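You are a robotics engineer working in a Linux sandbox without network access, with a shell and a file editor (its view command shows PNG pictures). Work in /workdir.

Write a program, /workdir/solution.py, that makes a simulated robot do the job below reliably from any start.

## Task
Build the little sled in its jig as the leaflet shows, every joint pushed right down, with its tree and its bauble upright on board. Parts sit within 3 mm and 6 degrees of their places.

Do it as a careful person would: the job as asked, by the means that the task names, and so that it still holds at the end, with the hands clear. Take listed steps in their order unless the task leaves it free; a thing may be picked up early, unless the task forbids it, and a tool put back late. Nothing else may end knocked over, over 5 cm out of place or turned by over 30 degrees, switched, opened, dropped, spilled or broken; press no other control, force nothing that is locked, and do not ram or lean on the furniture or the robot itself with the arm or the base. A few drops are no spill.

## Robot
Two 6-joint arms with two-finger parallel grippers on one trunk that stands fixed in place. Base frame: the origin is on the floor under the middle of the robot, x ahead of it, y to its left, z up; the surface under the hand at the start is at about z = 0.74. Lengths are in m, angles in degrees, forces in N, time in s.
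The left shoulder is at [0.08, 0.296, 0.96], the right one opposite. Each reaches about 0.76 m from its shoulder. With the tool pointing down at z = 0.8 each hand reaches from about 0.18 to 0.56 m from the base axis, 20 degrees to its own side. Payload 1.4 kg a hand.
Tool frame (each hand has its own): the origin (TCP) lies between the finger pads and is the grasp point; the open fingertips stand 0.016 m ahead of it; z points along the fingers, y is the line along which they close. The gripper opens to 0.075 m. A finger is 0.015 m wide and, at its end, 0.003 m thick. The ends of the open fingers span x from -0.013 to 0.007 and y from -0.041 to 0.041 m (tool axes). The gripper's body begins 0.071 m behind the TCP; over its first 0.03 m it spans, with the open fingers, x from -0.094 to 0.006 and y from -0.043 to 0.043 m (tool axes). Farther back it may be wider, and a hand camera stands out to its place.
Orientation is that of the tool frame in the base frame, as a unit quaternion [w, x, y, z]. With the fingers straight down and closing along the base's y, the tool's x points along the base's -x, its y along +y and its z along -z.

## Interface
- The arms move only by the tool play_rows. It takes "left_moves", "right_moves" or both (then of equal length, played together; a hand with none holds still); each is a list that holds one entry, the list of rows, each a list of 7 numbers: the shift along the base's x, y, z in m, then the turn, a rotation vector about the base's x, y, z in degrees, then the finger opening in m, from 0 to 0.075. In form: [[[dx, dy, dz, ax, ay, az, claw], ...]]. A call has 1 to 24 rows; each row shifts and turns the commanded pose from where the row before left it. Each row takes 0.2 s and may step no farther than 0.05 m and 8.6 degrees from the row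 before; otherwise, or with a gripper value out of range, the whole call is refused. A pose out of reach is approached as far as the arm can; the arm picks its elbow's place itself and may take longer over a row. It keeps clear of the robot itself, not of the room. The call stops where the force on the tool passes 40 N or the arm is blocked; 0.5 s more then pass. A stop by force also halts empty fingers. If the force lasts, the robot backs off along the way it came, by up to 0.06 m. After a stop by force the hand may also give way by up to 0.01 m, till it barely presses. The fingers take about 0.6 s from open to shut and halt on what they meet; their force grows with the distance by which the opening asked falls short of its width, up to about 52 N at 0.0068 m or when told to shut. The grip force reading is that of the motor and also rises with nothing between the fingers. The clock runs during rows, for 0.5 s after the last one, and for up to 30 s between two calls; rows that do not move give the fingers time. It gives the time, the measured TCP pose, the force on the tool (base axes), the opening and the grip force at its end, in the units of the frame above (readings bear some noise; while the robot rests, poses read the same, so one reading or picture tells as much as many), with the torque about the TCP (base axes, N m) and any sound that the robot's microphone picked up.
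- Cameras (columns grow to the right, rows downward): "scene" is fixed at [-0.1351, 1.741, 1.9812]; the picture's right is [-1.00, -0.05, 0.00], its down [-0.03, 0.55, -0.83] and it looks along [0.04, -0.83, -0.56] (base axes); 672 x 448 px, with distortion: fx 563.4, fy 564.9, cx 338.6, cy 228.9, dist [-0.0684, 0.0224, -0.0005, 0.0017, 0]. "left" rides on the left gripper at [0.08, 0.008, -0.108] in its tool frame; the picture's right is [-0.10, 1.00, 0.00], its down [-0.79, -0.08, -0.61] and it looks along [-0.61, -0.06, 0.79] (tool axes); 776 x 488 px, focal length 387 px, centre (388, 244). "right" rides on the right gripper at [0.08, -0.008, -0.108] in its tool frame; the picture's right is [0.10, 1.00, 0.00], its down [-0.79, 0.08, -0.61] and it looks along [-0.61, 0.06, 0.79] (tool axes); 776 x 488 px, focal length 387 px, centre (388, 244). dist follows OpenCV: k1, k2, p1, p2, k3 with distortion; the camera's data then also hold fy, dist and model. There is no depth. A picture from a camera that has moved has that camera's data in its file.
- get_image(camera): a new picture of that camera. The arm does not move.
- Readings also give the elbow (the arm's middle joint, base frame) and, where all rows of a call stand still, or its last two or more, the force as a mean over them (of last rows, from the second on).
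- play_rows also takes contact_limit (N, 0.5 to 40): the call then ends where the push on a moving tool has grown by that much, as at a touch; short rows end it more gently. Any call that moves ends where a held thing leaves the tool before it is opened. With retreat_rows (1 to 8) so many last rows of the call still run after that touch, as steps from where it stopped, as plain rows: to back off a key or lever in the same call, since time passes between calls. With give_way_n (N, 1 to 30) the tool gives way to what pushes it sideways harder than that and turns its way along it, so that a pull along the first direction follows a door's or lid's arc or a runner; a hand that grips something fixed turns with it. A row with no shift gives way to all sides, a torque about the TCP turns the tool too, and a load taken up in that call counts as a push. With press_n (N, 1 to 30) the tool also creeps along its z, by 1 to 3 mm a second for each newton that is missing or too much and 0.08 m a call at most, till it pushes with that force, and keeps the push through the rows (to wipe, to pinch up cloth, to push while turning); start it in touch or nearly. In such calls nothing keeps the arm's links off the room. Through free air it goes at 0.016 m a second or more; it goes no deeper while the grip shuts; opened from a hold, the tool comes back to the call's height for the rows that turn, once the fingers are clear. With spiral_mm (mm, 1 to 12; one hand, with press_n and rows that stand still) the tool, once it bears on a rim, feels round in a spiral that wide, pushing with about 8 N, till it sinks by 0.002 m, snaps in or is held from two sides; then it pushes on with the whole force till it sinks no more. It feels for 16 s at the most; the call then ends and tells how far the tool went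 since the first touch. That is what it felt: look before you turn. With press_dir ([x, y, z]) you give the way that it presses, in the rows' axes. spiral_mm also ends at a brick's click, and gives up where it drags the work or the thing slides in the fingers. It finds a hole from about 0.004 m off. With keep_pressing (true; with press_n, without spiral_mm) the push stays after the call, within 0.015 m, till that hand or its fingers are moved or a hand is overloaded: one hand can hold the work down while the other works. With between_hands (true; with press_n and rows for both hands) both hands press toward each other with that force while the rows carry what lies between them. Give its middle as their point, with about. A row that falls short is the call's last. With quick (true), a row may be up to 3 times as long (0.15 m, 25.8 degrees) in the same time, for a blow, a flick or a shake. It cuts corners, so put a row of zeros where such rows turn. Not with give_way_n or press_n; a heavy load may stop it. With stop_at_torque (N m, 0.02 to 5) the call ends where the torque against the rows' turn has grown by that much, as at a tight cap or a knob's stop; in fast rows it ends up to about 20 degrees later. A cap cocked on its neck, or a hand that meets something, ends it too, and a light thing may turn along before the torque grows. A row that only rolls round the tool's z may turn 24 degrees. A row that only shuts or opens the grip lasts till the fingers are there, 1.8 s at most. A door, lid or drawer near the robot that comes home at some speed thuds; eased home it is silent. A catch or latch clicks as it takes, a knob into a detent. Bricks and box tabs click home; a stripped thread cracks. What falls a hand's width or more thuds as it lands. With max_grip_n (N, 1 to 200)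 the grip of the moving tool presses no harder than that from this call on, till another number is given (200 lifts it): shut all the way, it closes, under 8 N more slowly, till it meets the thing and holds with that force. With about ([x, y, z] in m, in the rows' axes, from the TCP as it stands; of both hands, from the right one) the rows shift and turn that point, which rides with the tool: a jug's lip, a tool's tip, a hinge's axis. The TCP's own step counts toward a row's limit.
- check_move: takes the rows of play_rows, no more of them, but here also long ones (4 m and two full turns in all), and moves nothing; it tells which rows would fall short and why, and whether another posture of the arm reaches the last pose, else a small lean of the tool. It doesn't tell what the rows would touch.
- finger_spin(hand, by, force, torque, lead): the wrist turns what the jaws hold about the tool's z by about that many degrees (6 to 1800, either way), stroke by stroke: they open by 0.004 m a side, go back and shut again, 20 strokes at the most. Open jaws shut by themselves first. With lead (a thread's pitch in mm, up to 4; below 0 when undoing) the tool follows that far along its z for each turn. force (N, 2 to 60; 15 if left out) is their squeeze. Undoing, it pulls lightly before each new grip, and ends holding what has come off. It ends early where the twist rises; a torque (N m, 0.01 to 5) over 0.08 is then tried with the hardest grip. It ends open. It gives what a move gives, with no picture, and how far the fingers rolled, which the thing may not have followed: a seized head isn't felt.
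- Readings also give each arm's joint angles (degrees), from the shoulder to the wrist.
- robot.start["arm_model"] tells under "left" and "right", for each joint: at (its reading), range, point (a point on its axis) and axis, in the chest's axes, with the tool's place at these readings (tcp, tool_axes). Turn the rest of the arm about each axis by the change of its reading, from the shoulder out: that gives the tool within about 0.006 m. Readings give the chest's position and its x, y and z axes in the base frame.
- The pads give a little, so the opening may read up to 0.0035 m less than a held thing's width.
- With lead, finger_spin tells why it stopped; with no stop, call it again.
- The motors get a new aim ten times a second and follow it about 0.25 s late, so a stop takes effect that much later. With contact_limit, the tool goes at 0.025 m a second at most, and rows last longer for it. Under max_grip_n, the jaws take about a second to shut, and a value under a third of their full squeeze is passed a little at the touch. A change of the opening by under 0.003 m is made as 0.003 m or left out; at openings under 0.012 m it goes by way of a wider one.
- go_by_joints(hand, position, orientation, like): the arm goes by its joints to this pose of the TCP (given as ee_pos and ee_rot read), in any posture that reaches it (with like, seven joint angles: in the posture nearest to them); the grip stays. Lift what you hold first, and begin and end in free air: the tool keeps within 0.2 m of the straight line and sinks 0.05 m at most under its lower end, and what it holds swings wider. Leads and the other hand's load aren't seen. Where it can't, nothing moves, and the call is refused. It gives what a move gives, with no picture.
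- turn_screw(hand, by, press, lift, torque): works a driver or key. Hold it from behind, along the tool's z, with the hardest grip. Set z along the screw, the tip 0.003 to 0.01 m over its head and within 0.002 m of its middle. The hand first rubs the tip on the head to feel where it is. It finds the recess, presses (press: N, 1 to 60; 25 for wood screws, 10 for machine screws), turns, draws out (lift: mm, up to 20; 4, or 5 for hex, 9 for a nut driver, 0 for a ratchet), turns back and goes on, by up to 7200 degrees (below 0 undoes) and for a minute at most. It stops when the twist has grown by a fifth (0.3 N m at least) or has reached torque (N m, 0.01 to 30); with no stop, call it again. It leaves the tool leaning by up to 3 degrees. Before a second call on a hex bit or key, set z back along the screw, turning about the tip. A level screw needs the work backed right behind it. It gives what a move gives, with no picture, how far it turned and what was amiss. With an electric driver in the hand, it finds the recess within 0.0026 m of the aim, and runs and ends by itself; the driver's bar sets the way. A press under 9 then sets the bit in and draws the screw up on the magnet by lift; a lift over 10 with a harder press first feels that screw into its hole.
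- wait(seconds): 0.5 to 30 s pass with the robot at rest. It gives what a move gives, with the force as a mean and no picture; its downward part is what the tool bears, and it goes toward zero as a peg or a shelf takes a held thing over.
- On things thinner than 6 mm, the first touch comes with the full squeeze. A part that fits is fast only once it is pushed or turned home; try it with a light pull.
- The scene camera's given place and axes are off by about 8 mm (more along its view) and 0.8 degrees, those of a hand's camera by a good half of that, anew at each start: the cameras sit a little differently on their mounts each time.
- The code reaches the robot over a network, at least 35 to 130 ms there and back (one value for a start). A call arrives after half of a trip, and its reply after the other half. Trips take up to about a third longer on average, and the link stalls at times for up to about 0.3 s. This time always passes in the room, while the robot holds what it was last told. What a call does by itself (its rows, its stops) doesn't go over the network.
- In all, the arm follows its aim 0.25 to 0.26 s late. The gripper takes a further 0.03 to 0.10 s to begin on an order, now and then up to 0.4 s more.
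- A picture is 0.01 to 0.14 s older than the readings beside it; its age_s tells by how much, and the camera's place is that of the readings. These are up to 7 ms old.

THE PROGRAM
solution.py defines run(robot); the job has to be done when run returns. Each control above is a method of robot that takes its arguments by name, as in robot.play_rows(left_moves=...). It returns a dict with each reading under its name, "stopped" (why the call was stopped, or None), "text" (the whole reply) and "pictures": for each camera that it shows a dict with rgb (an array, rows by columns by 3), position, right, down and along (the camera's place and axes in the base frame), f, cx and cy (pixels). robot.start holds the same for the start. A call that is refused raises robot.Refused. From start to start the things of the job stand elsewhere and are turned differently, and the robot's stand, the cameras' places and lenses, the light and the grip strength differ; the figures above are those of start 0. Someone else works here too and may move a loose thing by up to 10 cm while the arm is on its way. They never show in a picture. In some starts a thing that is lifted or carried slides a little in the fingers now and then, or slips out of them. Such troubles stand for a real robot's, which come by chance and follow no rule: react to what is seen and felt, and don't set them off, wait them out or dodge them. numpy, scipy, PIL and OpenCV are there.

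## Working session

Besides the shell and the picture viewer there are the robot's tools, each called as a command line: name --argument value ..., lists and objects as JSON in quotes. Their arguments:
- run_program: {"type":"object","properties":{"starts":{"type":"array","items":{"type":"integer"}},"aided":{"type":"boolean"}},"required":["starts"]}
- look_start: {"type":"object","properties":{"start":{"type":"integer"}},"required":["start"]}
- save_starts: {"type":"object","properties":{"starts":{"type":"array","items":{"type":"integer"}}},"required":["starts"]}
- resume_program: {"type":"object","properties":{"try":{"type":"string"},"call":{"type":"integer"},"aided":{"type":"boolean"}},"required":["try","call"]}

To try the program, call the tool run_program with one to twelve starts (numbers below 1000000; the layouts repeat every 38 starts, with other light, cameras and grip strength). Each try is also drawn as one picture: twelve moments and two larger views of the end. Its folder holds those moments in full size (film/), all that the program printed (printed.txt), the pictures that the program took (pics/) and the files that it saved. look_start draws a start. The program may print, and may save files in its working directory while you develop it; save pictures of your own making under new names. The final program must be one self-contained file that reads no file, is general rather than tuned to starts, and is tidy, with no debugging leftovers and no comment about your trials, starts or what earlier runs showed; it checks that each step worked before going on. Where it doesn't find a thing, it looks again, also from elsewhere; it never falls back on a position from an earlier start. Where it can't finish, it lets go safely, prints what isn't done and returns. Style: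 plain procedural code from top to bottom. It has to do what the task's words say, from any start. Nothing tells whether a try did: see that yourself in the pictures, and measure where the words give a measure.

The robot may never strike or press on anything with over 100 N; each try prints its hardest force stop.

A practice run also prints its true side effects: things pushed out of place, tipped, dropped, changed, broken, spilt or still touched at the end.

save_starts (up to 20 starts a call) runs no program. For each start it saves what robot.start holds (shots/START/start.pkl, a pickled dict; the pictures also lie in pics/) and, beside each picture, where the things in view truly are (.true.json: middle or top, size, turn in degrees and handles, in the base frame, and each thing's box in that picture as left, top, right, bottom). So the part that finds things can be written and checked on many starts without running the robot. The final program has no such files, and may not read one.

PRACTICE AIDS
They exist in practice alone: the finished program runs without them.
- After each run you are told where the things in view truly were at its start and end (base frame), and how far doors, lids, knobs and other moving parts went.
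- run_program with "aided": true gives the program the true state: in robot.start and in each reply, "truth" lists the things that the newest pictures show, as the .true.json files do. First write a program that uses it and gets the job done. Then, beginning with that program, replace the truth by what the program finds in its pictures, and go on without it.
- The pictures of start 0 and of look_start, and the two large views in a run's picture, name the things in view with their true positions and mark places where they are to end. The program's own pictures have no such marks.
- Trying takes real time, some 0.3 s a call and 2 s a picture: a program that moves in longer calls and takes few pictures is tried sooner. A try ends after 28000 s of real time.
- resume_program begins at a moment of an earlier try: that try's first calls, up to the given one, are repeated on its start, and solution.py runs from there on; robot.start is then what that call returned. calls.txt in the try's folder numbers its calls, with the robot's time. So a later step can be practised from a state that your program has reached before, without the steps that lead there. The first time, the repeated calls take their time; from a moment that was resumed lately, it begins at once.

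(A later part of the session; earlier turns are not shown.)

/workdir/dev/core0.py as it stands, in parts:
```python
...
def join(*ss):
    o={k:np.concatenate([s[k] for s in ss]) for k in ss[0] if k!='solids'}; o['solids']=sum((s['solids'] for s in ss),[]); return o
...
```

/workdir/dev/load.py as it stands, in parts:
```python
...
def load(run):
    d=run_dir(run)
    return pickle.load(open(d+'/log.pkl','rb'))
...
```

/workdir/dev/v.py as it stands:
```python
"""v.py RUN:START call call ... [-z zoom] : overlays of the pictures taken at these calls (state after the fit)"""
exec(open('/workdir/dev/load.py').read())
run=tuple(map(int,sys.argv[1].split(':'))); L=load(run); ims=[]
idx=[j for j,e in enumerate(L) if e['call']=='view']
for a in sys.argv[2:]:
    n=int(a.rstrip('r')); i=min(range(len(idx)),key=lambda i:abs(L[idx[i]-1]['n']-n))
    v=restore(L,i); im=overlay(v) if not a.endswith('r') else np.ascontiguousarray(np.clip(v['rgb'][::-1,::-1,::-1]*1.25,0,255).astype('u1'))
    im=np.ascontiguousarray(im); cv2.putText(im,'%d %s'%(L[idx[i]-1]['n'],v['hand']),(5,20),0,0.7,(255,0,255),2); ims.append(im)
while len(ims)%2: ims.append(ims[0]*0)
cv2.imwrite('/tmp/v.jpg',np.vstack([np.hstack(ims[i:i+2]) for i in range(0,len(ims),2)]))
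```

```bash
cd /workdir && python3 dev/n.py 53 150 410 510 200 | grep "drive\|straight\|plan\|true" | cut -c1-130; python3 dev/n.py 53 123 150 317 200 | grep "drive\|straight\|plan\|true" | cut -c1-130
```

```text
410 true rr(-0.1 -1.0 0.4|2) rr(-0.1 -1.0 0.4|2) br(-0.5 0.0 6.0|4) br(-0.5 -1.0 0.0|1)
425 drive [0.0 0.0 0.0] 1 [-0.0 -0.3 4.3] [-1.8 -1.1 -0.2] [-0.0 0.2 1.7] [0.0 0.2 2.2] [-0.0 -1.2 0.4] 0.62
428 drive [0.1 0.1 -2.0] 1 [0.1 -1.2 5.2] [-2.5 0.0 -0.1] [-0.1 0.2 1.8] [0.0 0.2 2.4] [-0.1 -1.3 0.5] 0.76
431 drive [0.1 0.5 -3.5] 1 [0.1 -1.8 6.3] [-2.2 0.1 0.0] [-0.1 0.1 2.7] [-0.0 0.0 2.9] [-0.1 -1.8 1.0] 0.82
434 drive [0.2 1.1 -5.2] 3 [-0.0 -1.8 4.7] [-0.9 0.2 0.0] [-0.2 0.2 2.5] [-0.0 -0.1 2.9] [-0.1 -1.8 0.9] 0.81
437 drive [0.2 1.1 -5.2] 1 [-0.1 -1.8 4.6] [-0.8 0.1 -0.0] [-0.2 0.2 2.7] [-0.0 -0.1 3.0] [-0.1 -1.8 1.0] 0.81
440 drive [0.4 1.3 -7.1] 3 [-0.0 -2.2 4.2] [-0.4 -0.1 0.0] [-0.2 0.2 3.3] [0.0 -0.2 3.5] [-0.0 -2.2 1.3] 0.81
443 drive [0.5 1.6 -9.3] 3 [0.0 -2.2 3.7] [-0.3 -0.2 0.0] [-0.2 0.2 3.4] [0.1 -0.2 3.8] [0.0 -2.3 1.4] 0.80
446 drive [0.6 1.6 -11.8] 3 [0.2 -2.8 2.2] [-0.2 -0.3 -0.0] [-0.1 0.3 4.7] [0.3 -0.3 2.4] [-0.1 -3.6 0.8] 0.77
449 drive [0.5 2.0 -11.8] 1 [0.1 -2.8 2.2] [-0.2 -0.5 -0.0] [-0.1 0.3 4.7] [0.1 -0.1 4.8] [-0.2 -3.9 0.6] 0.79
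452 drive [0.6 2.0 -14.6] 3 [0.1 -2.9 2.0] [0.0 -0.4 -0.1] [-0.1 0.3 4.8] [0.4 -0.2 2.8] [-0.9 -3.9 0.2] 0.78
455 drive [0.7 2.1 -17.9] 3 [0.2 -2.9 1.9] [0.3 -0.3 -0.1] [-0.0 0.3 4.8] [0.7 -0.3 2.7] [-1.8 -3.7 -0.5] 0.77
458 drive [0.7 2.1 -21.6] 3 [0.2 -3.0 1.6] [0.3 -0.5 -0.1] [-0.0 0.3 4.8] [0.7 -0.3 2.8] [-2.5 -4.0 -0.6] 0.77
461 drive [0.8 2.1 -25.8] 3 [-0.0 -2.9 1.0] [0.3 -0.5 -0.0] [-0.1 0.1 4.5] [0.1 -0.1 5.0] [-1.5 -3.8 0.1] 0.79
464 drive [1.2 2.1 -28.0] 3 [0.0 -2.7 0.5] [0.3 -0.4 -0.1] [-0.1 0.0 4.3] [0.1 -0.2 4.6] [0.1 -3.4 1.1] 0.80
467 drive [1.3 2.0 -28.0] 3 [0.1 -2.5 0.4] [0.2 -0.4 -0.0] [-0.0 -0.0 4.1] [0.1 -0.3 4.3] [0.2 -2.8 1.6] 0.80
470 drive [1.2 1.8 -28.0] 3 [0.1 -2.4 0.3] [0.0 -0.5 -0.0] [-0.1 -0.0 3.9] [0.1 -0.3 4.1] [0.2 -2.7 1.5] 0.80
473 straighten 0 [0.2 -2.4 0.6] [-0.0 -0.4 -0.0] [-0.1 0.2 3.9] [0.1 -0.1 4.0] [0.3 -2.7 1.6] 0.79
476 straighten 1 [0.1 -2.3 0.7] [-0.1 -0.4 -0.0] [-0.1 0.3 3.9] [0.1 -0.1 4.0] [0.2 -2.7 1.6] 0.80
479 straighten 2.15 [0.1 -2.3 0.7] [-0.1 -0.5 -0.0] [-0.1 0.2 3.8] [0.1 -0.1 3.9] [0.2 -2.6 1.6] 0.80
482 straighten 3.46 [0.1 -2.3 0.7] [-0.1 -0.6 -0.0] [-0.1 0.3 3.8] [0.1 -0.1 3.9] [0.2 -2.5 1.6] 0.81
485 straighten 4.95 [0.1 -2.2 0.6] [-0.1 -0.5 -0.0] [-0.1 0.2 3.7] [0.1 -0.1 3.9] [0.1 -2.5 1.6] 0.80
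488 straighten 6.66 [0.1 -2.1 0.6] [-0.1 -0.5 -0.1] [-0.1 0.2 3.7] [0.1 -0.2 3.8] [0.2 -2.5 1.5] 0.79
491 straighten 8.6 [0.1 -2.1 0.5] [-0.1 -0.4 -0.1] [-0.1 0.2 3.6] [0.1 -0.2 3.8] [0.1 -2.5 1.4] 0.78
494 straighten 10.8 [0.1 -2.1 0.5] [-0.1 -0.4 -0.1] [-0.1 0.1 3.6] [0.1 -0.2 3.9] [0.1 -2.7 0.8] 0.78
497 straighten 11 [0.1 -2.1 0.5] [-0.1 -0.4 -0.1] [-0.1 0.1 3.5] [0.1 -0.1 3.9] [0.0 -2.9 0.5] 0.78
509 true rr(-0.1 -1.0 0.4|2) rr(-0.1 -1.0 0.4|2) br(-0.5 -1.0 2.0|2) br(-0.5 -1.0 0.0|1)
509 wide slat plan ('left', True, '3.2', '32') [-5.0 0.0 71.7 -0.0 -30.0 0.0]
157 drive [0.0 0.0 0.0] 1 [-3.6 -0.2 17.8] [0.1 0.1 -0.6] [-0.2 0.0 0.1] [0.2 0.1 0.1] 0.88
160 drive [0.4 -0.0 -2.0] 1 [-2.9 -1.1 16.6] [-0.0 0.3 -0.2] [-0.2 0.1 0.7] [0.2 0.2 1.6] 0.88
163 drive [0.4 0.1 -2.0] 1 [-2.9 -1.5 16.3] [-0.1 0.4 -0.2] [-0.2 0.1 1.3] [0.2 0.2 2.1] 0.89
166 drive [0.8 0.1 -3.5] 1 [-2.9 -2.2 15.6] [-0.2 0.7 -0.2] [-0.2 0.1 2.3] [0.2 0.2 3.0] 0.89
169 drive [1.3 0.3 -5.2] 3 [-2.9 -2.9 15.1] [-0.2 0.4 -0.3] [-0.2 0.2 3.2] [0.2 0.3 3.7] 0.87
172 drive [2.0 0.4 -7.1] 3 [-2.9 -2.9 15.0] [-0.4 0.1 -0.3] [-0.2 0.2 3.3] [0.2 0.3 3.8] 0.87
175 drive [2.7 0.4 -9.3] 3 [-2.8 -3.0 14.7] [-0.2 0.5 -0.1] [-0.2 0.2 3.3] [0.2 0.3 3.8] 0.88
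178 drive [3.5 0.4 -11.8] 3 [-1.8 -2.9 11.1] [-0.3 0.1 -0.1] [-0.2 0.2 3.5] [0.2 0.3 3.7] 0.84
181 drive [2.1 0.4 -11.8] 1 [-1.8 -3.0 10.7] [-0.4 -0.0 -0.1] [-0.2 0.2 3.5] [0.2 0.3 3.7] 0.84
184 drive [1.9 0.4 -14.6] 3 [-1.7 -2.9 9.8] [-0.2 0.0 -0.2] [-0.2 0.2 3.5] [0.2 0.2 3.7] 0.86
187 drive [1.7 0.3 -17.9] 3 [-1.5 -2.9 9.3] [-0.2 -0.4 -0.5] [-0.5 0.2 3.5] [0.2 0.2 3.7] 0.85
190 drive [1.2 0.3 -21.6] 3 [-1.0 -0.4 -0.1] [0.3 0.3 -0.2] [-1.0 0.0 0.1] [-0.7 0.1 1.1] 0.84
193 drive [3.3 0.3 -28.0] 1 [-0.9 -0.4 0.0] [0.2 -0.1 -0.2] [-0.9 -0.0 0.1] [-0.6 0.1 1.1] 0.80
196 straighten 0 [-1.1 -0.6 0.2] [0.1 0.0 -0.2] [-1.2 0.1 0.1] [-0.8 0.1 1.1] 0.82
204 true rr(-0.1 -1.0 0.4|1) rr(-1.1 0.0 0.4|0) br(-0.5 -1.0 0.0|0)
204 bearer 1 plan ('left', True, '1.0', '8') [-52.5 0.5 59.0 -3.9 -3.9 -89.9]
231 drive [0.0 0.0 0.0] 1 [-0.8 0.4 16.7] [-0.3 -0.5 -0.3] [-1.0 0.1 0.2] [-0.4 0.2 1.0] [-0.7 -0.6 0.2] 0.91
234 drive [0.2 -0.2 -2.0] 1 [-0.5 -0.4 15.9] [-0.2 -0.2 -0.3] [-0.6 0.1 0.4] [0.0 0.2 1.1] [-0.3 -0.6 0.1] 0.91
237 drive [0.3 -0.0 -3.5] 1 [-0.2 -0.4 15.7] [0.0 -0.1 -0.2] [-0.5 0.1 0.4] [0.1 0.1 0.8] [-0.3 -0.3 0.2] 0.91
240 drive [0.2 0.0 -5.2] 3 [-0.2 0.1 15.4] [0.0 -0.2 -0.2] [-0.5 0.1 0.0] [0.1 0.1 0.9] [-0.3 -0.3 0.2] 0.91
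243 drive [0.3 -0.3 -7.1] 3 [-0.4 -0.5 14.5] [-0.1 -0.1 -0.2] [-0.5 0.0 0.5] [0.1 0.4 1.5] [-0.4 -0.7 0.3] 0.90
246 drive [0.6 -0.1 -9.3] 3 [-0.5 -2.0 12.5] [-0.4 0.1 -0.2] [-0.6 0.1 1.8] [0.1 1.0 2.5] [-0.5 -1.5 0.9] 0.88
249 drive [1.0 0.4 -9.3] 1 [-0.5 -2.0 12.3] [-0.5 -0.1 -0.2] [-0.6 0.1 1.8] [0.1 1.0 2.7] [-0.5 -1.5 0.9] 0.88
252 drive [1.5 0.3 -11.8] 3 [-0.4 -2.0 11.4] [-0.4 -0.1 -0.2] [-0.6 0.1 1.9] [0.1 0.9 2.8] [-0.5 -1.5 0.8] 0.88
255 drive [1.7 0.3 -14.6] 3 [-0.3 -2.2 8.6] [-0.4 -0.1 -0.2] [-0.5 0.1 2.1] [0.2 0.9 3.0] [-0.5 -1.6 0.7] 0.86
258 drive [1.3 0.3 -14.6] 1 [-0.3 -2.2 8.5] [-0.4 -0.2 -0.2] [-0.5 0.1 2.1] [0.2 0.9 3.1] [-0.5 -1.7 0.7] 0.85
261 drive [1.5 0.3 -17.9] 3 [-0.3 -2.1 8.1] [-0.1 -0.4 -0.1] [-0.4 0.0 2.2] [0.1 0.8 3.0] [-0.5 -1.6 0.6] 0.86
264 drive [1.8 0.2 -21.6] 3 [-0.4 -2.4 0.3] [0.2 -0.1 -0.1] [-0.3 0.0 4.0] [0.2 0.5 2.1] [-0.3 -2.4 0.8] 0.82
267 drive [1.8 1.8 -21.6] 1 [-0.1 -2.2 0.2] [0.1 -0.2 -0.2] [-0.1 0.1 3.7] [0.3 -0.1 1.2] [-0.1 -2.2 0.6] 0.81
270 drive [1.7 1.6 -25.8] 3 [0.1 -2.2 0.1] [0.1 -0.2 -0.2] [-0.0 0.0 3.5] [0.5 -0.0 0.6] [-0.1 -2.1 0.5] 0.81
273 drive [1.4 1.6 -28.0] 3 [-0.0 -2.0 0.1] [-0.1 -0.2 -0.1] [-0.1 0.0 3.2] [0.1 -0.0 3.5] [-0.1 -2.0 0.4] 0.80
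276 drive [1.5 1.5 -28.0] 3 [-0.0 -1.8 0.1] [-0.0 -0.4 -0.1] [-0.0 -0.0 2.9] [0.2 -0.0 3.3] [-0.1 -1.8 0.1] 0.83
279 drive [1.5 1.3 -28.0] 3 [0.0 -1.8 0.1] [0.0 -0.2 -0.1] [-0.0 -0.0 2.9] [0.2 0.0 3.3] [-0.1 -1.8 0.1] 0.82
282 straighten 0 [-0.0 -1.7 0.5] [-0.1 -0.3 -0.1] [-0.1 0.2 3.0] [0.1 0.2 3.1] [-0.1 -1.8 0.4] 0.82
285 straighten 0.816 [0.0 -1.8 0.4] [0.0 -0.1 -0.1] [-0.1 0.2 3.0] [0.1 0.2 3.2] [-0.1 -1.8 0.3] 0.83
288 straighten 1.78 [-0.0 -1.7 0.5] [-0.1 -0.3 -0.1] [-0.1 0.2 3.0] [0.1 0.2 3.1] [-0.1 -1.8 0.3] 0.83
291 straighten 2.84 [0.0 -1.7 0.4] [0.0 -0.2 -0.1] [-0.1 0.2 3.0] [0.1 0.2 3.2] [-0.1 -1.8 0.3] 0.82
294 straighten 4.08 [0.0 -1.6 0.4] [-0.1 -0.3 -0.1] [-0.1 0.2 3.0] [0.1 0.1 3.1] [-0.0 -1.8 0.3] 0.82
297 straighten 5.48 [0.0 -1.6 0.4] [-0.1 -0.3 -0.1] [-0.1 0.2 2.9] [0.1 0.1 3.1] [-0.1 -1.7 0.3] 0.82
300 straighten 7.09 [-0.0 -1.5 0.5] [-0.2 -0.5 -0.1] [-0.1 0.2 2.8] [0.1 0.1 3.0] [-0.1 -1.7 0.3] 0.82
303 straighten 8.9 [-0.0 -1.5 0.4] [-0.2 -0.5 -0.1] [-0.1 0.2 2.8] [0.1 0.1 3.0] [-0.0 -1.7 0.2] 0.81
306 straighten 11 [-0.1 -1.4 0.3] [-0.2 -0.4 -0.1] [-0.1 0.2 2.6] [0.1 -0.0 2.8] [-0.1 -1.6 0.2] 0.81
309 straighten 11 [-0.1 -1.4 0.3] [-0.2 -0.5 -0.1] [-0.1 0.2 2.6] [0.1 -0.0 2.8] [-0.1 -1.6 0.3] 0.81
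317 true rr(-0.1 -2.0 0.4|3) rr(-0.1 -1.0 0.4|3) br(-0.5 -2.0 0.0|1) br(-0.5 -2.0 0.0|1)
317 wide slat plan ('left', True, '1.6', '32') [-1.7 0.0 72.8 -0.0 -10.0 0.0]
```

```bash
cd /workdir && cp -r src src_v12 && sed -n 262,290p src/p1_shapes.py; cat /tmp/ed1.py 2>/dev/null || cat dev/ed.py; python3 dev/n.py 53 124 950 1040 200 | cut -c1-170; python3 dev/n.py 53 126 382 422 200 | cut -c1-170;  python3 dev/n.py 53 114 890 930 200 | cut -c1-170
```

```text
def make_shapes():
    return {
        "leaflet": leaflet_shape(),
        "jig": jig_shape(), "rack": rack_shape(), "slat rest": slat_rest_shape(),
        "ornament rack": board(rectangle(0, 0, 58, 138, 4), 16, [disc(0, 38, 12), disc(0, -40, 4)]),
        "runner": runner_shape(), "bearer": bearer_shape(),
        "wide slat": slat_shape(32, PLY, [disc(TREE_HOLE, 0, 3.2), disc(BAUBLE_HOLE, 0, 10.3)]),
        "narrow slat": slat_shape(20, RED),
        "backrest": prism(FEET + arc(0, 49.6, 55, 180, 0, 25, 30.4), -4, 4, "x", RED, BURNT),
        "tow bar": tow_bar_shape(),
        "tree": joined(cone(0, 11, 3, 3, PLY, ends=(0,)), cone(11, 22, 10.5, 10.5, BURNT, ends=(0,)),
                       cone(22, 75, 14, 3.2, YARN, slices=6)),
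        "bauble": bauble_shape(),
    }


def depth_at(body, xy):
    cell = ((xy - body["low"][:2]) * (CELLS_PER_MM / MM) + 0.5).astype(int)
    rows, columns = body["depth"].shape
    return body["depth"][cell[..., 1].clip(0, rows - 1), cell[..., 0].clip(0, columns - 1)]


def bounds_of(shape):
    corners = np.array([body["T"][:3, :3] @ body[end] for body in shape["solids"] for end in ("low", "high")])
    return corners.min(0), corners.max(0)


def distance_to(shape, T, points, limit=0.04):
    """Signed distance from points to a shape at pose T, up to a limit."""
exec(open('/workdir/dev/ed.py').read())
P1,P3,P4,P5,P6,P8,P9=('/workdir/src/'+n for n in('p1_shapes.py','p3_arms.py','p4_routes.py','p5_grasps.py','p6_find.py','p8_hands.py','p9_job.py'))
def rep(f,a,b):
    s=open(f).read(); assert s.count(a)==1,(f,a,s.count(a)); open(f,'w').write(s.replace(a,b))
def fn(f,name,src):
    import re
    s=open(f).read(); m=re.search(r'^def %s\(.*?(?=^\S|\Z)'%name,s,re.S|re.M); assert m,name
    tail='\n\n\n' if m.end()<len(s) else '\n'
    open(f,'w').write(s[:m.start()]+src.strip('\n')+tail+s[m.end():])
950 sled r2(0.1 -0.0 -0.1 0.9 0.0 0.0|0.9) r1(-0.2 0.1 0.0 1.6 -0.1 -0.0|0.8) b1(-0.0 -0.8 -0.1 0.1 0.2 -0.0|0.7) b2(0.1 -0.6 0.0 -0.0 0.7 0.1|0.8) n1(0.1 -0.8 0.2 -0.6 0
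950 true rr(-0.1 -1.0 0.4|2) rr(-0.1 -1.0 0.4|1) br(0.5 -1.0 0.0|2) br(0.5 -1.0 0.0|0) bt(-0.5 -3.0 3.0|4) nt(-0.0 -1.0 1.0|1) nt(-0.0 -1.0 0.0|0) wt(-0.0 -1.0 0.0|0) tr(
950 FAULT [] ['backrest']
950 tree plan ('right', True, '2.8', '28') [-30.9 -0.5 88.2 2.6 -29.9 9.8]
953 pick tree 0.59 [7.6 1.5 0.3 0.2 -1.8 -0.2] [-4.7 2.5 51.8 0.6 1.5 0.3]
955 pick tree 0.47 [9.9 2.5 0.3 -0.1 -1.9 -0.1] [-2.4 -0.7 20.2 0.2 -0.2 -0.2]
959 pick tree 0.48 [11.1 2.6 0.5 -0.1 -1.9 -0.1] [-0.7 -0.2 3.8 0.2 -0.6 -0.1]
961 width 0.0218 31.3 [1.1 -0.0 0.3 -0.1 -0.1 0.2]
965 TROUBLE missed
972 guess tree 1.09
972 SEARCH [-4.5 14.0 33.6 -146.3 -50.5 -87.7]
972 tree plan ('right', False, '21.5', '28') [-227.6 132.9 18.5 37.2 -44.3 73.7]
975 pick tree 0.37 [4.2 0.7 -0.1 -0.2 -0.0 -1.9] [-4.4 2.6 50.1 0.7 -0.2 1.6]
975 TROUBLE moved
1003 guess tree 1.06
1003 SEARCH [73.4 -474.2 0.7 74.0 130.6 -43.4]
1003 tree plan ('right', True, '9.1', '28') [-25.6 -6.6 90.1 27.4 39.1 -66.2]
1006 pick tree 0.21 [-1.2 0.2 -0.4 -0.2 -0.0 -1.1] [-14.9 -3.1 44.7 0.3 0.0 1.4]
1006 TROUBLE moved
1033 guess tree 0.821
1033 SEARCH [105.2 154.7 -16.3 -143.1 -58.7 -20.6]
1033 tree plan None None
1035 FIN ['tree not fitted', 'bauble not fitted'] 1876
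382 sled r2(-0.1 -0.0 -0.1 -0.3 0.0 0.0|0.7) r1(0.1 -0.0 -0.1 0.4 -0.1 0.1|0.9) b1(0.3 -0.1 -0.1 0.1 -0.2 0.1|0.8) b2(0.1 -0.2 0.4 -0.6 0.4 -0.1|0.8) wt(-0.0 0.1 0.6 -0.7
382 true rr(-0.1 -0.0 0.4|0) rr(-0.1 0.0 0.4|0) br(0.5 0.0 1.0|1) br(0.5 0.0 0.0|1) wt(0.0 0.0 1.0|1)
382 narrow slat 1 plan ('left', True, '2.6', '20') [-3.4 -42.0 72.4 -0.0 -20.0 0.0]
387 pick narrow slat 1 0.77 [0.7 -0.2 0.6 -0.5 0.1 0.1] [-3.0 4.6 41.5 1.2 0.7 -0.6]
387 TROUBLE moved
394 guess narrow slat 1 1.27
394 SEARCH [0.8 -0.6 -6.2 -171.8 -52.9 0.6]
394 narrow slat 1 plan ('left', True, '2.6', '20') [-3.4 -42.0 72.4 -0.0 -20.0 0.0]
398 pick narrow slat 1 0.77 [-0.1 0.3 1.1 -0.1 -0.0 -0.2] [-6.2 1.6 40.8 0.0 0.7 -0.1]
398 TROUBLE moved
405 guess narrow slat 1 1.27
405 SEARCH [-0.1 -0.1 -6.0 171.9 53.4 -1.0]
405 narrow slat 1 plan ('left', True, '2.6', '20') [-3.4 -42.0 72.4 -0.0 -20.0 0.0]
409 pick narrow slat 1 0.78 [-0.1 0.4 1.1 -0.1 -0.1 -0.3] [-5.4 1.6 41.7 -0.1 0.4 0.1]
409 TROUBLE moved
416 guess narrow slat 1 1.26
416 SEARCH [0.8 0.2 -5.9 -171.8 -53.4 0.8]
416 narrow slat 1 plan ('left', True, '2.6', '20') [-3.4 -42.0 72.4 -0.0 -20.0 0.0]
420 pick narrow slat 1 0.95 [-0.6 -0.1 0.9 -0.4 -0.0 -0.1] [-2.3 -0.0 44.4 0.2 0.7 -0.2]
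422 pick narrow slat 1 0.97 [-1.0 -0.3 1.2 -0.5 -0.0 -0.2] [-1.8 0.7 20.1 -0.1 0.2 -0.0]
890 sled r2(0.4 -0.0 -0.1 0.2 -0.0 -0.0|0.9) r1(0.4 0.0 -0.2 1.1 -0.1 0.0|0.8) b1(0.3 -0.4 -0.0 0.3 -0.3 -0.0|0.7) b2(-0.0 -0.4 0.3 -0.5 1.2 0.1|0.8) wt(0.2 -0.4 0.8 -0.8
890 true rr(-0.1 -1.0 0.4|1) rr(-0.1 -0.0 0.4|0) br(-0.5 0.0 1.0|2) br(-0.5 -1.0 1.0|2) bt(-0.5 -1.0 1.0|2) nt(0.0 -1.0 1.0|1) nt(0.0 -1.0 2.0|2) wt(0.0 -1.0 1.0|1) tr(0.
890 tree plan ('right', True, '8.0', '28') [-38.5 -6.1 90.0 15.7 -58.6 27.2]
894 pick tree 0.79 [-0.2 -1.2 0.1 -1.4 0.0 0.1] [-4.3 0.1 50.2 1.4 -0.6 -0.2]
896 pick tree 0.79 [0.1 -1.0 0.1 -1.6 0.0 -0.1] [-4.4 -1.6 20.2 0.4 0.7 -0.1]
905 pick tree 0.74 [0.2 -0.8 0.2 -1.7 0.0 -0.3] [0.9 -0.5 5.5 0.1 -0.1 -0.2]
913 width 0 5.6 [7.3 -2.7 11.0 2.6 -2.9 -0.6]
917 TROUBLE missed
923 guess tree 1.36
923 SEARCH [32.5 13.5 -0.2 -14.7 -168.9 -34.6]
923 tree plan ('right', True, '7.9', '28') [-37.5 -1.7 85.6 6.5 -74.8 8.5]
927 pick tree 0.70 [-0.6 -0.7 -0.1 -1.2 0.2 0.3] [1.1 1.4 55.1 -0.0 -0.1 -0.1]
929 pick tree 0.67 [-0.4 -0.5 -0.2 -1.7 0.3 0.1] [0.6 -1.3 21.0 0.8 -0.1 -0.0]
```

```bash
cd /workdir && cat src/p6_find.py
```

```text
# ---------------------------------------------------------------- finding things
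# Many poses of a shape are scored against the colours and the edges of several views at once; the
# best ones are fitted and then judged by how well their edges and colours match.

WOODEN, REDDISH, BLUISH, WHITE, GOLDEN, BARE = range(6)
COLOUR_OF = np.array([WOODEN, WOODEN, WOODEN, WOODEN, REDDISH, BLUISH, WHITE, GOLDEN, BARE, WHITE])
HOLDERS = {"jig": 16, "rack": 11, "slat rest": 13, "ornament rack": 16}
GOOD = {"leaflet": 0.45, "rack": 0.5, "slat rest": 0.45, "bauble": 0.4, "tree": 0.62, "bearer": 0.7, "tow bar": 0.55, "backrest": 0.55}
SEATS = {
    "runner": [("rack", at(2.4, -40, 4)), ("rack", at(2.4, -85, 4))],
    "bearer": [("rack", at(-15, 42, 4)), ("rack", at(-85, 42, 4))],
    "backrest": [("rack", at(65, 42, 4))],
    "slat rest": [("wide slat", at(0, 0, -13))],
    "tree": [("ornament rack", at(0, -40, 5))],
    "bauble": [("ornament rack", at(0, 38, 35)), ("wide slat", at(BAUBLE_HOLE, 0, 26))],
}
FAIR, CAP_REACH = 0.72, np.arange(23, 28) * MM


def ramp(x, low, high):
    return np.clip((x - low) / (high - low), 0, 1)


def sample(view, points):
    """Rows and columns of points (camera frame) in a picture, and which of them are in sight."""
    uv = pixels(view, points).clip(-1, 2000) + 0.5
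    rows, columns = view["free"].shape
    v, u = uv[..., 1].astype(int).clip(0, rows - 1), uv[..., 0].astype(int).clip(0, columns - 1)
    return v, u, (points[..., 2] > 0.05) & (uv > 0).all(-1) & (uv < (columns, rows)).all(-1) & view["free"][v, u]


def table_grid(step, low=(0.2, -0.75), high=(0.8, 0.55)):
    """Points of the table's plane, in the world frame."""
    x, y = np.meshgrid(*[np.arange(a, b, step) for a, b in zip(low, high)])
    return apply(STATE["base"], np.c_[x.ravel(), y.ravel(), np.full(x.size, TABLE)]) * (1, 1, 0)


def study(view):
    """Adds to a view how much each pixel has of each colour, and its distance from edges of each direction."""
    if "colours" in view:
        return view
    logs, arm = np.log(cv2.GaussianBlur(view["rgb"], (0, 0), 0.8) + np.float32(8)), ARMS[view["hand"]]
    v, u, seen = sample(view, apply(inv(camera_of(view)), table_grid(0.005, (0.25, -0.4), (0.65, 0.45))))
    grey = logs[v[seen], u[seen]]
    grey = grey[(abs(grey[:, 0] - grey[:, 2] + 0.1) < 0.3) & (abs(grey[:, 0] - grey[:, 1]) < 0.2) & (grey[:, 1] > 4)]
    if len(grey) > 200 or "grey" not in arm:
        arm["grey"] = np.median(grey, 0) if len(grey) else np.full(3, 4.8)
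    r, g, b = np.moveaxis(logs - arm["grey"], -1, 0)
    red, dull = ramp(r - g, 0.55, 0.8), 1 - ramp(np.maximum(abs(r - b), abs(r - g) * 2), 0.12, 0.25)
    weight = (dull * (abs(g) < 0.3)).astype(np.float32)
    light = g - cv2.blur(g.astype(np.float32) * weight, (91, 91)) / (cv2.blur(weight, (91, 91)) + 0.02)
    view["colours"] = (255 * np.array([
        ramp(r - b, 0.15, 0.35) * ramp(g - b, 0.03, 0.15) * (1 - red), red, ramp(b - r, 0.1, 0.35),
        ramp(2 * light + r - g, 0.08, 0.3) * (1 - ramp(abs(r - b), 0.3, 0.45)),
        ramp(2 * g - b - r, 0.14, 0.24) * ramp(g - b, 0.28, 0.4) * ramp(r - g, 0.05, 0.1),
        dull * ramp(light, -0.5, -0.3) * (1 - ramp(light, 0.15, 0.3))])).astype(np.uint8)
    if "leaflet" in THINGS:
        outline = apply(inv(camera_of(view)) @ THINGS["leaflet"]["T"], SHAPES["leaflet"]["point"] * 1.04 - X * 6 * MM)
        outline = pixels(view, outline[outline[:, 2] > 0.03]).astype(np.int32)
        if len(outline) > 2:
            cv2.fillConvexPoly(view["colours"][WHITE], cv2.convexHull(outline), 50)
    dx, dy = (cv2.Sobel(view["smooth"] * 400, cv2.CV_32F, *order) for order in ((1, 0), (0, 1)))
    channel = np.argmax(dx ** 2 + dy ** 2, -1)[..., None]
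    dx, dy = (np.take_along_axis(d, channel, -1)[..., 0] for d in (dx, dy))
    edge = (cv2.Canny(dx.astype(np.int16), dy.astype(np.int16), 25, 55, L2gradient=True) > 0) & view["free"]
    direction = np.arctan2(dx, -dy) / np.pi * 8
    view["edges"] = np.array([cv2.distanceTransform((~(edge & (abs((direction - k + 4) % 8 - 4) < 0.85))).astype(np.uint8),
                                                    cv2.DIST_L2, 3).clip(0, 60) * 4 for k in range(8)], np.uint8)
    return view


def colour_spots(shape, count):
    """Points just inside a shape, with their colours."""
    points, colours = shape["point"] - (shape["a"] + shape["b"]) * 1.8 * MM, COLOUR_OF[shape["finish"][:, 0]]
    if PAPER in shape["finish"]:
        low = shape["point"][:, 2] < 0.04
        outside = (shape["point"] + shape["b"] * 8 * MM)[low] - X * 6 * MM
        points = np.r_[(shape["point"] - shape["b"] * 4 * MM)[low], outside]
        colours = np.repeat([WHITE, BARE], low.sum())
    if "ball" in shape:
        points, colours = unit(np.random.default_rng(0).normal(size=(count, 3))) * shape["ball"] * 0.95, np.full(count, BLUISH)
    k = np.linspace(0, len(points) - 1, count).astype(int)
    return points[k], colours[k]


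def carried(T, vectors, shift=1):
    return vectors.astype(np.float32) @ np.swapaxes(T[:, :3, :3], 1, 2) + T[:, None, :3, 3] * shift


def colour_score(shape, poses, views, count):
    points, colours = colour_spots(shape, count)
    total, seen_total = np.zeros(len(poses)), 0.4 * count
    for view in views:
        v, u, seen = sample(view, carried((inv(camera_of(view)) @ poses).astype(np.float32), points))
        total, seen_total = total + (view["colours"][colours, v, u] * seen).sum(1) / 255, seen_total + seen.sum(1)
    return total / seen_total


def edge_score(shape, poses, views, count, slack):
    k = np.linspace(0, len(shape["point"]) - 1, count).astype(int)
    total, seen_total = np.zeros(len(poses)), 0.25 * count
    for view in views:
        T = (inv(camera_of(view)) @ poses).astype(np.float32)
        if "ball" in shape:
            P, along, _ = ball_outline(shape["ball"], T[:, :3, 3], count)
            v, u, seen = sample(view, P)
        else:
            P, along = carried(T, shape["point"][k]), carried(T, shape["along"][k], 0)
            sees_a, sees_b = ((carried(T, shape[face][k], 0) * P).sum(-1) < 0 for face in "ab")
            v, u, seen = sample(view, P)
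            seen &= np.where(shape["kind"][k] == SMOOTH, sees_a ^ sees_b, sees_a | sees_b)
        d = along[..., :2] - P[..., :2] * along[..., 2:] / P[..., 2:].clip(0.01)
        direction = np.round(np.arctan2(d[..., 1], d[..., 0]) / np.pi * 8).astype(int) % 8
        miss = view["edges"][direction, v, u] / (4 * (0.7 + slack * view["f"] / P[..., 2].clip(0.05)))
        total, seen_total = total + (np.exp(-0.5 * miss ** 2) * seen).sum(1), seen_total + seen.sum(1)
    return total / seen_total


def score(shape, poses, views, count, slack):
    views = [view for view in views if sample(view, apply(inv(camera_of(view)) @ poses[0], shape["point"]))[2].any()
             or sample(view, apply(inv(camera_of(view)), poses[:, :3, 3]))[2].any()]
    parts = [colour_score(shape, some, views, count // 2).clip(0, 0.6) *
             (0.2 + edge_score(shape, some, views, count, slack))
             for some in np.array_split(poses, len(poses) // 4000 + 1)]
    return np.concatenate(parts)


def best_views(views, point, count):
    """The views that show most of the surroundings of a point, from nearest."""
    around = point + np.array(list(product((-0.04, 0, 0.04), (-0.04, 0, 0.04), (0, 0.02))))
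    local = [apply(inv(camera_of(view)), around) for view in views]
    worth = [sample(view, P)[2].mean() / max(norm(P).mean(), 0.25) for view, P in zip(views, local)]
    return [views[i] for i in np.argsort(worth)[::-1][:count] if worth[i] > 0]


def bare_share(views, points):
    """How much like bare table each point looks, in the view where it does most."""
    best = np.zeros(len(points))
    for view in views:
        v, u, seen = sample(view, apply(inv(camera_of(view)), points))
        best = np.maximum(best, cv2.blur(study(view)["colours"][BARE], (5, 5))[v, u] * seen / 255)
    return best


def table_spots(views, step, reach):
    """The points of the table within reach of a stretch that is seen bare, and not behind the leaflet."""
    coarse, spots = table_grid(0.01), table_grid(step)
    if "leaflet" in THINGS:
        behind = lambda P: (apply(inv(THINGS["leaflet"]["T"]), P) * (-1, 1, 0)).T
        coarse, spots = (P[(behind(P)[0] > 0) | (abs(behind(P)[1]) > 0.21)] for P in (coarse, spots))
    bare = coarse[bare_share(views, coarse) > 0.8]
    bare = bare[cKDTree(bare).query_ball_point(bare, 0.021, return_length=True) >= 8]
    return spots[cKDTree(bare).query(spots)[0] < reach]


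def support_under(points):
    height = np.zeros(len(points))
    for name, top in HOLDERS.items():
        if name in THINGS:
            local, (low, high) = apply(inv(THINGS[name]["T"]), points), bounds_of(SHAPES[name])
            height[((local > low) & (local < high))[:, :2].all(1)] = top * MM
    return height


def rests_to_try(kind):
    if kind == "bauble":
        return [(BALL, turn()), (BALL + 12.5, turn())]
    if kind in ("wide slat", "narrow slat"):
        return [(0, turn()), (13, turn())]
    return [(height, R) for height, R, _ in RESTS.get(kind, [(0, turn(), 0)])][:2 if kind == "bearer" else None]


def poses_to_try(kind, views, spots, turn_step):
    """Resting poses over the spots at which the views show the thing's colour."""
    points, colours = colour_spots(SHAPES[kind], 200)
    k = norm(points - points.mean(0)).argmin()
    anchor, poses = points[k] * (kind != "bauble"), []
    masks = [cv2.dilate(view["colours"][colours[k]], np.ones((9, 9))) for view in views]
    for height, R in rests_to_try(kind):
        places = spots + UP * (height * MM + (R @ anchor)[2])
        total, seen_total = 0, 0.3
        for view, mask in zip(views, masks):
            v, u, seen = sample(view, apply(inv(camera_of(view)), places))
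            total, seen_total = total + mask[v, u] / 255 * seen, seen_total + seen
        places = places[total / seen_total > 0.5]
        upright = SYMMETRIES.get(kind) is SPINS and R[2, 2] > 0.99
        half = kind in ("narrow slat", "tow bar", "bearer") and R[2, 2] > 0.99
        for yaw in np.arange(0, 180 if half else 360, 360 if upright else turn_step):
            T = np.tile(pose(R=turn(z=yaw) @ R), (len(places), 1, 1))
            T[:, :3, 3] = places - T[:, :3, :3] @ anchor
            poses.append(T)
    return np.concatenate(poses)


def jittered(T, middle, sd, dice, count=250):
    moves = np.tile(np.eye(4), (count, 1, 1))
    steps = dice.normal(size=(count, 6)) * sd * (np.arange(count) > 0)[:, None]
    moves[:, :3, :3] = Rotation.from_rotvec(steps[:, 3:], degrees=True).as_matrix()
    centre = apply(T, middle)
    moves[:, :3, 3] = steps[:, :3] + centre - moves[:, :3, :3] @ centre
    return moves @ T


def alike(kind, A, B, within):
    """Whether two poses of a shape put it in much the same place."""
    points = SHAPES[kind]["point"][::7]
    return cdist(apply(A, points), apply(B, points)).min(1).max() < within + 3 * MM


def overlapping(kind, poses, count, depth):
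    """At which of the poses a thing of this kind would stick in something else."""
    inner = carried(poses, colour_spots(SHAPES[kind], count)[0])
    inside = np.zeros(inner.shape[:2], bool)
    for thing in THINGS.values():
        if not thing["hand"]:
            inside |= distance_to(thing["shape"], thing["T"], inner.reshape(-1, 3), 0.005).reshape(inside.shape) < -depth
    return inside.mean(1) > 0.12


def best_poses(kind, poses, views, slack, count, freedom):
    """The best few distinct poses, each polished by trying its neighbours."""
    shape, dice, found = SHAPES[kind], np.random.default_rng(0), []
    if len(poses) > 3000:
        poses = poses[np.argsort(-score(shape, poses, views, 24, slack * 1.3))[:6000]]
    if len(poses) > 10:
        poses = poses[~overlapping(kind, poses, 16, 0)][:3000]
    for T in poses[np.argsort(-score(shape, poses, views, 120, slack))[:150]] if len(poses) else ():
        if len(found) < count and not any(alike(kind, T, other, 2 * slack) for other in found):
            found.append(T)
    for i, T in enumerate(found):
        near = best_views(views, apply(T, middle_of(kind)), 5)
        for share in (1, 0.6, 0.3, 0.15) if near else ():
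            tries = jittered(found[i], middle_of(kind) * (kind != "bauble"), freedom * share, dice)
            found[i] = tries[score(shape, tries, near, 120, slack * share).argmax()]
    return found


def find_cap(views, doubt):
    """Turns the bauble so that its cap lies where the views show gold; it may be off by so many degrees."""
    thing, T, ways = THINGS["bauble"], place_of("bauble"), unit(np.random.default_rng(0).normal(size=(100000, 3)))
    (axis, centre), ways = T[:3, 2:].T, ways[ways[:, 2] > -0.6]
    angles, sd, thing["sd"] = np.degrees(np.arccos((ways @ axis).clip(-1, 1))), thing["sd"], FIXED
    total = -0.5 * (angles / doubt) ** 2
    for view in views:
        view = {**study(view), "prior": np.diag(spread(1.5, 0) ** 2)}
        fit([view], ["bauble"] * (view["hand"] != thing["hand"]))
        ball, P = (apply(inv(camera_of(view)), points) for points in (centre, centre + ways * CAP_REACH[:, None, None]))
        scale = view["f"] * MM / max(ball[2], 0.1)
        brush = cv2.getStructuringElement(cv2.MORPH_ELLIPSE, (2 * int(3 * scale) + 1,) * 2)
        gold = cv2.morphologyEx(view["colours"][GOLDEN], cv2.MORPH_CLOSE, brush) / np.float32(255)
        v, u, seen = sample(view, P)
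        seen &= (((P - ball) * P).sum(-1) < 0) | (norm(np.cross(ball, unit(P))) > BALL * MM)
        likely = 100 * (cv2.GaussianBlur(gold, (0, 0), 5 * scale)[v, u] - 0.1) * seen
        total += (likely - (np.arange(-2, 3)[:, None] * 0.9) ** 2 / 2).max(0)
    best = total.argmax()
    T = pose(centre, turn(*unit(np.cross(axis, ways[best])) * angles[best]) @ T[:3, :3])
    thing.update({"in_hand": inv(ARMS[thing["hand"]]["T"]) @ T} if thing["hand"] else {"T": T}, sd=sd)


def judge(name, kind, T, views, sd, stages=NEAR):
    """Fits one guess and says how good it is, from 0 to 1; the views stay as they were."""
    near = [dict(view) for view in best_views(views, apply(T, middle_of(kind)), 4)]
    add_thing(name, kind, T, sd)
    share, count = fit(near, [name], FINE if kind == "bauble" else stages)[name] if near else (0, 0)
    if kind == "bauble":
        find_cap(near, 90)
    thing = THINGS.pop(name)
    bad = overlapping(kind, thing["T"][None], 150, -0.5 * MM)[0]
    colour = colour_score(thing["shape"], thing["T"][None], near, 100)[0] if near else 0
    return share * count / (count + 10) * ramp(colour, 0.1, 0.45) * (not bad), thing["T"]


def guess_among(name, kind, views, poses, slack=3 * MM, count=4, freedom=spread(3, 4, 0, 0), sd=spread(4, 4, 1, 1)):
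    """The best guess at a thing near the given poses: its merit, which is over 1 if the pictures bear it out, and its pose."""
    upright = poses[:, 2, 2] > 0.9
    tries = [T for some in (poses[upright], poses[~upright]) for T in best_poses(kind, some, views, slack, count, freedom)]
    quality, T = best_of(*[judge(name, kind, T, views, sd) for T in tries])
    return quality / GOOD.get(kind, 0.65), T


def best_of(*guesses):
    return max(guesses, key=lambda guess: guess[0], default=(0, None))


def enter(name, kind, guess, least=1.0):
    """Enters a thing if the guess at it has merit enough. Returns whether it has."""
    note("guess", name, float(guess[0]))
    if guess[0] > least:
        add_thing(name, kind, guess[1], spread(4, 4, 1, 1))
    return guess[0] > least
```

```bash
cd /workdir && python3 dev/v.py 53:124 953 959 968 975 >/dev/null; cp /tmp/v.jpg /tmp/v1.jpg; python3 dev/v.py 53:114 896 905 919 927; cat > /tmp/c.py <<'E'
import pickle,sys
run,a,b,nm=sys.argv[1],int(sys.argv[2]),int(sys.argv[3]),sys.argv[4]
L=pickle.load(open('runs/%s/log.pkl'%run,'rb'))
last=None
for e in L:
    if e.get('n') and a<=e['n']<=b:
        t=e['r'].get('truth')
        if t:
            s=' '.join('(%d %d %d|%s %s)'%(*[round(1000*v) for v in x['centre']],x.get('tilt'),x.get('yaw')) for x in (t['things'] if isinstance(t,dict) else t) if nm in x['name'])
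            if s!=last: print(e['n'],s, e['r'].get('right_ee_pos'), e['r'].get('right_width'))
            last=s
E
python3 /tmp/c.py 053_start124 0 1040 tree;  python3 /tmp/c.py 053_start114 0 930 tree
```

```text
1 (614 -102 777|0 29.0) None None
242  None None
260 (614 -102 777|0 29.0) None None
265  None None
306 (614 -102 777|0 29.0) None None
789  None None
809 (614 -102 777|0 29.0) None None
850  None None
859 (614 -102 777|0 29.0) None None
961 (614 -103 778|3 25.0) [0.6217, -0.0964, 0.7768] 0.0218
963 (648 -80 755|86 20.0) [0.6209, -0.0965, 0.7738] 0.0338
964 (644 -72 750|101 -61.0) [0.62, -0.0968, 0.7786] 0.0338
1 (567 -213 750|101 5.0) None None
913 (585 -198 750|102 49.0) [0.5716, -0.2113, 0.7715] 0.0
914 (589 -199 750|102 132.0) [0.5715, -0.2113, 0.7713] 0.0
```

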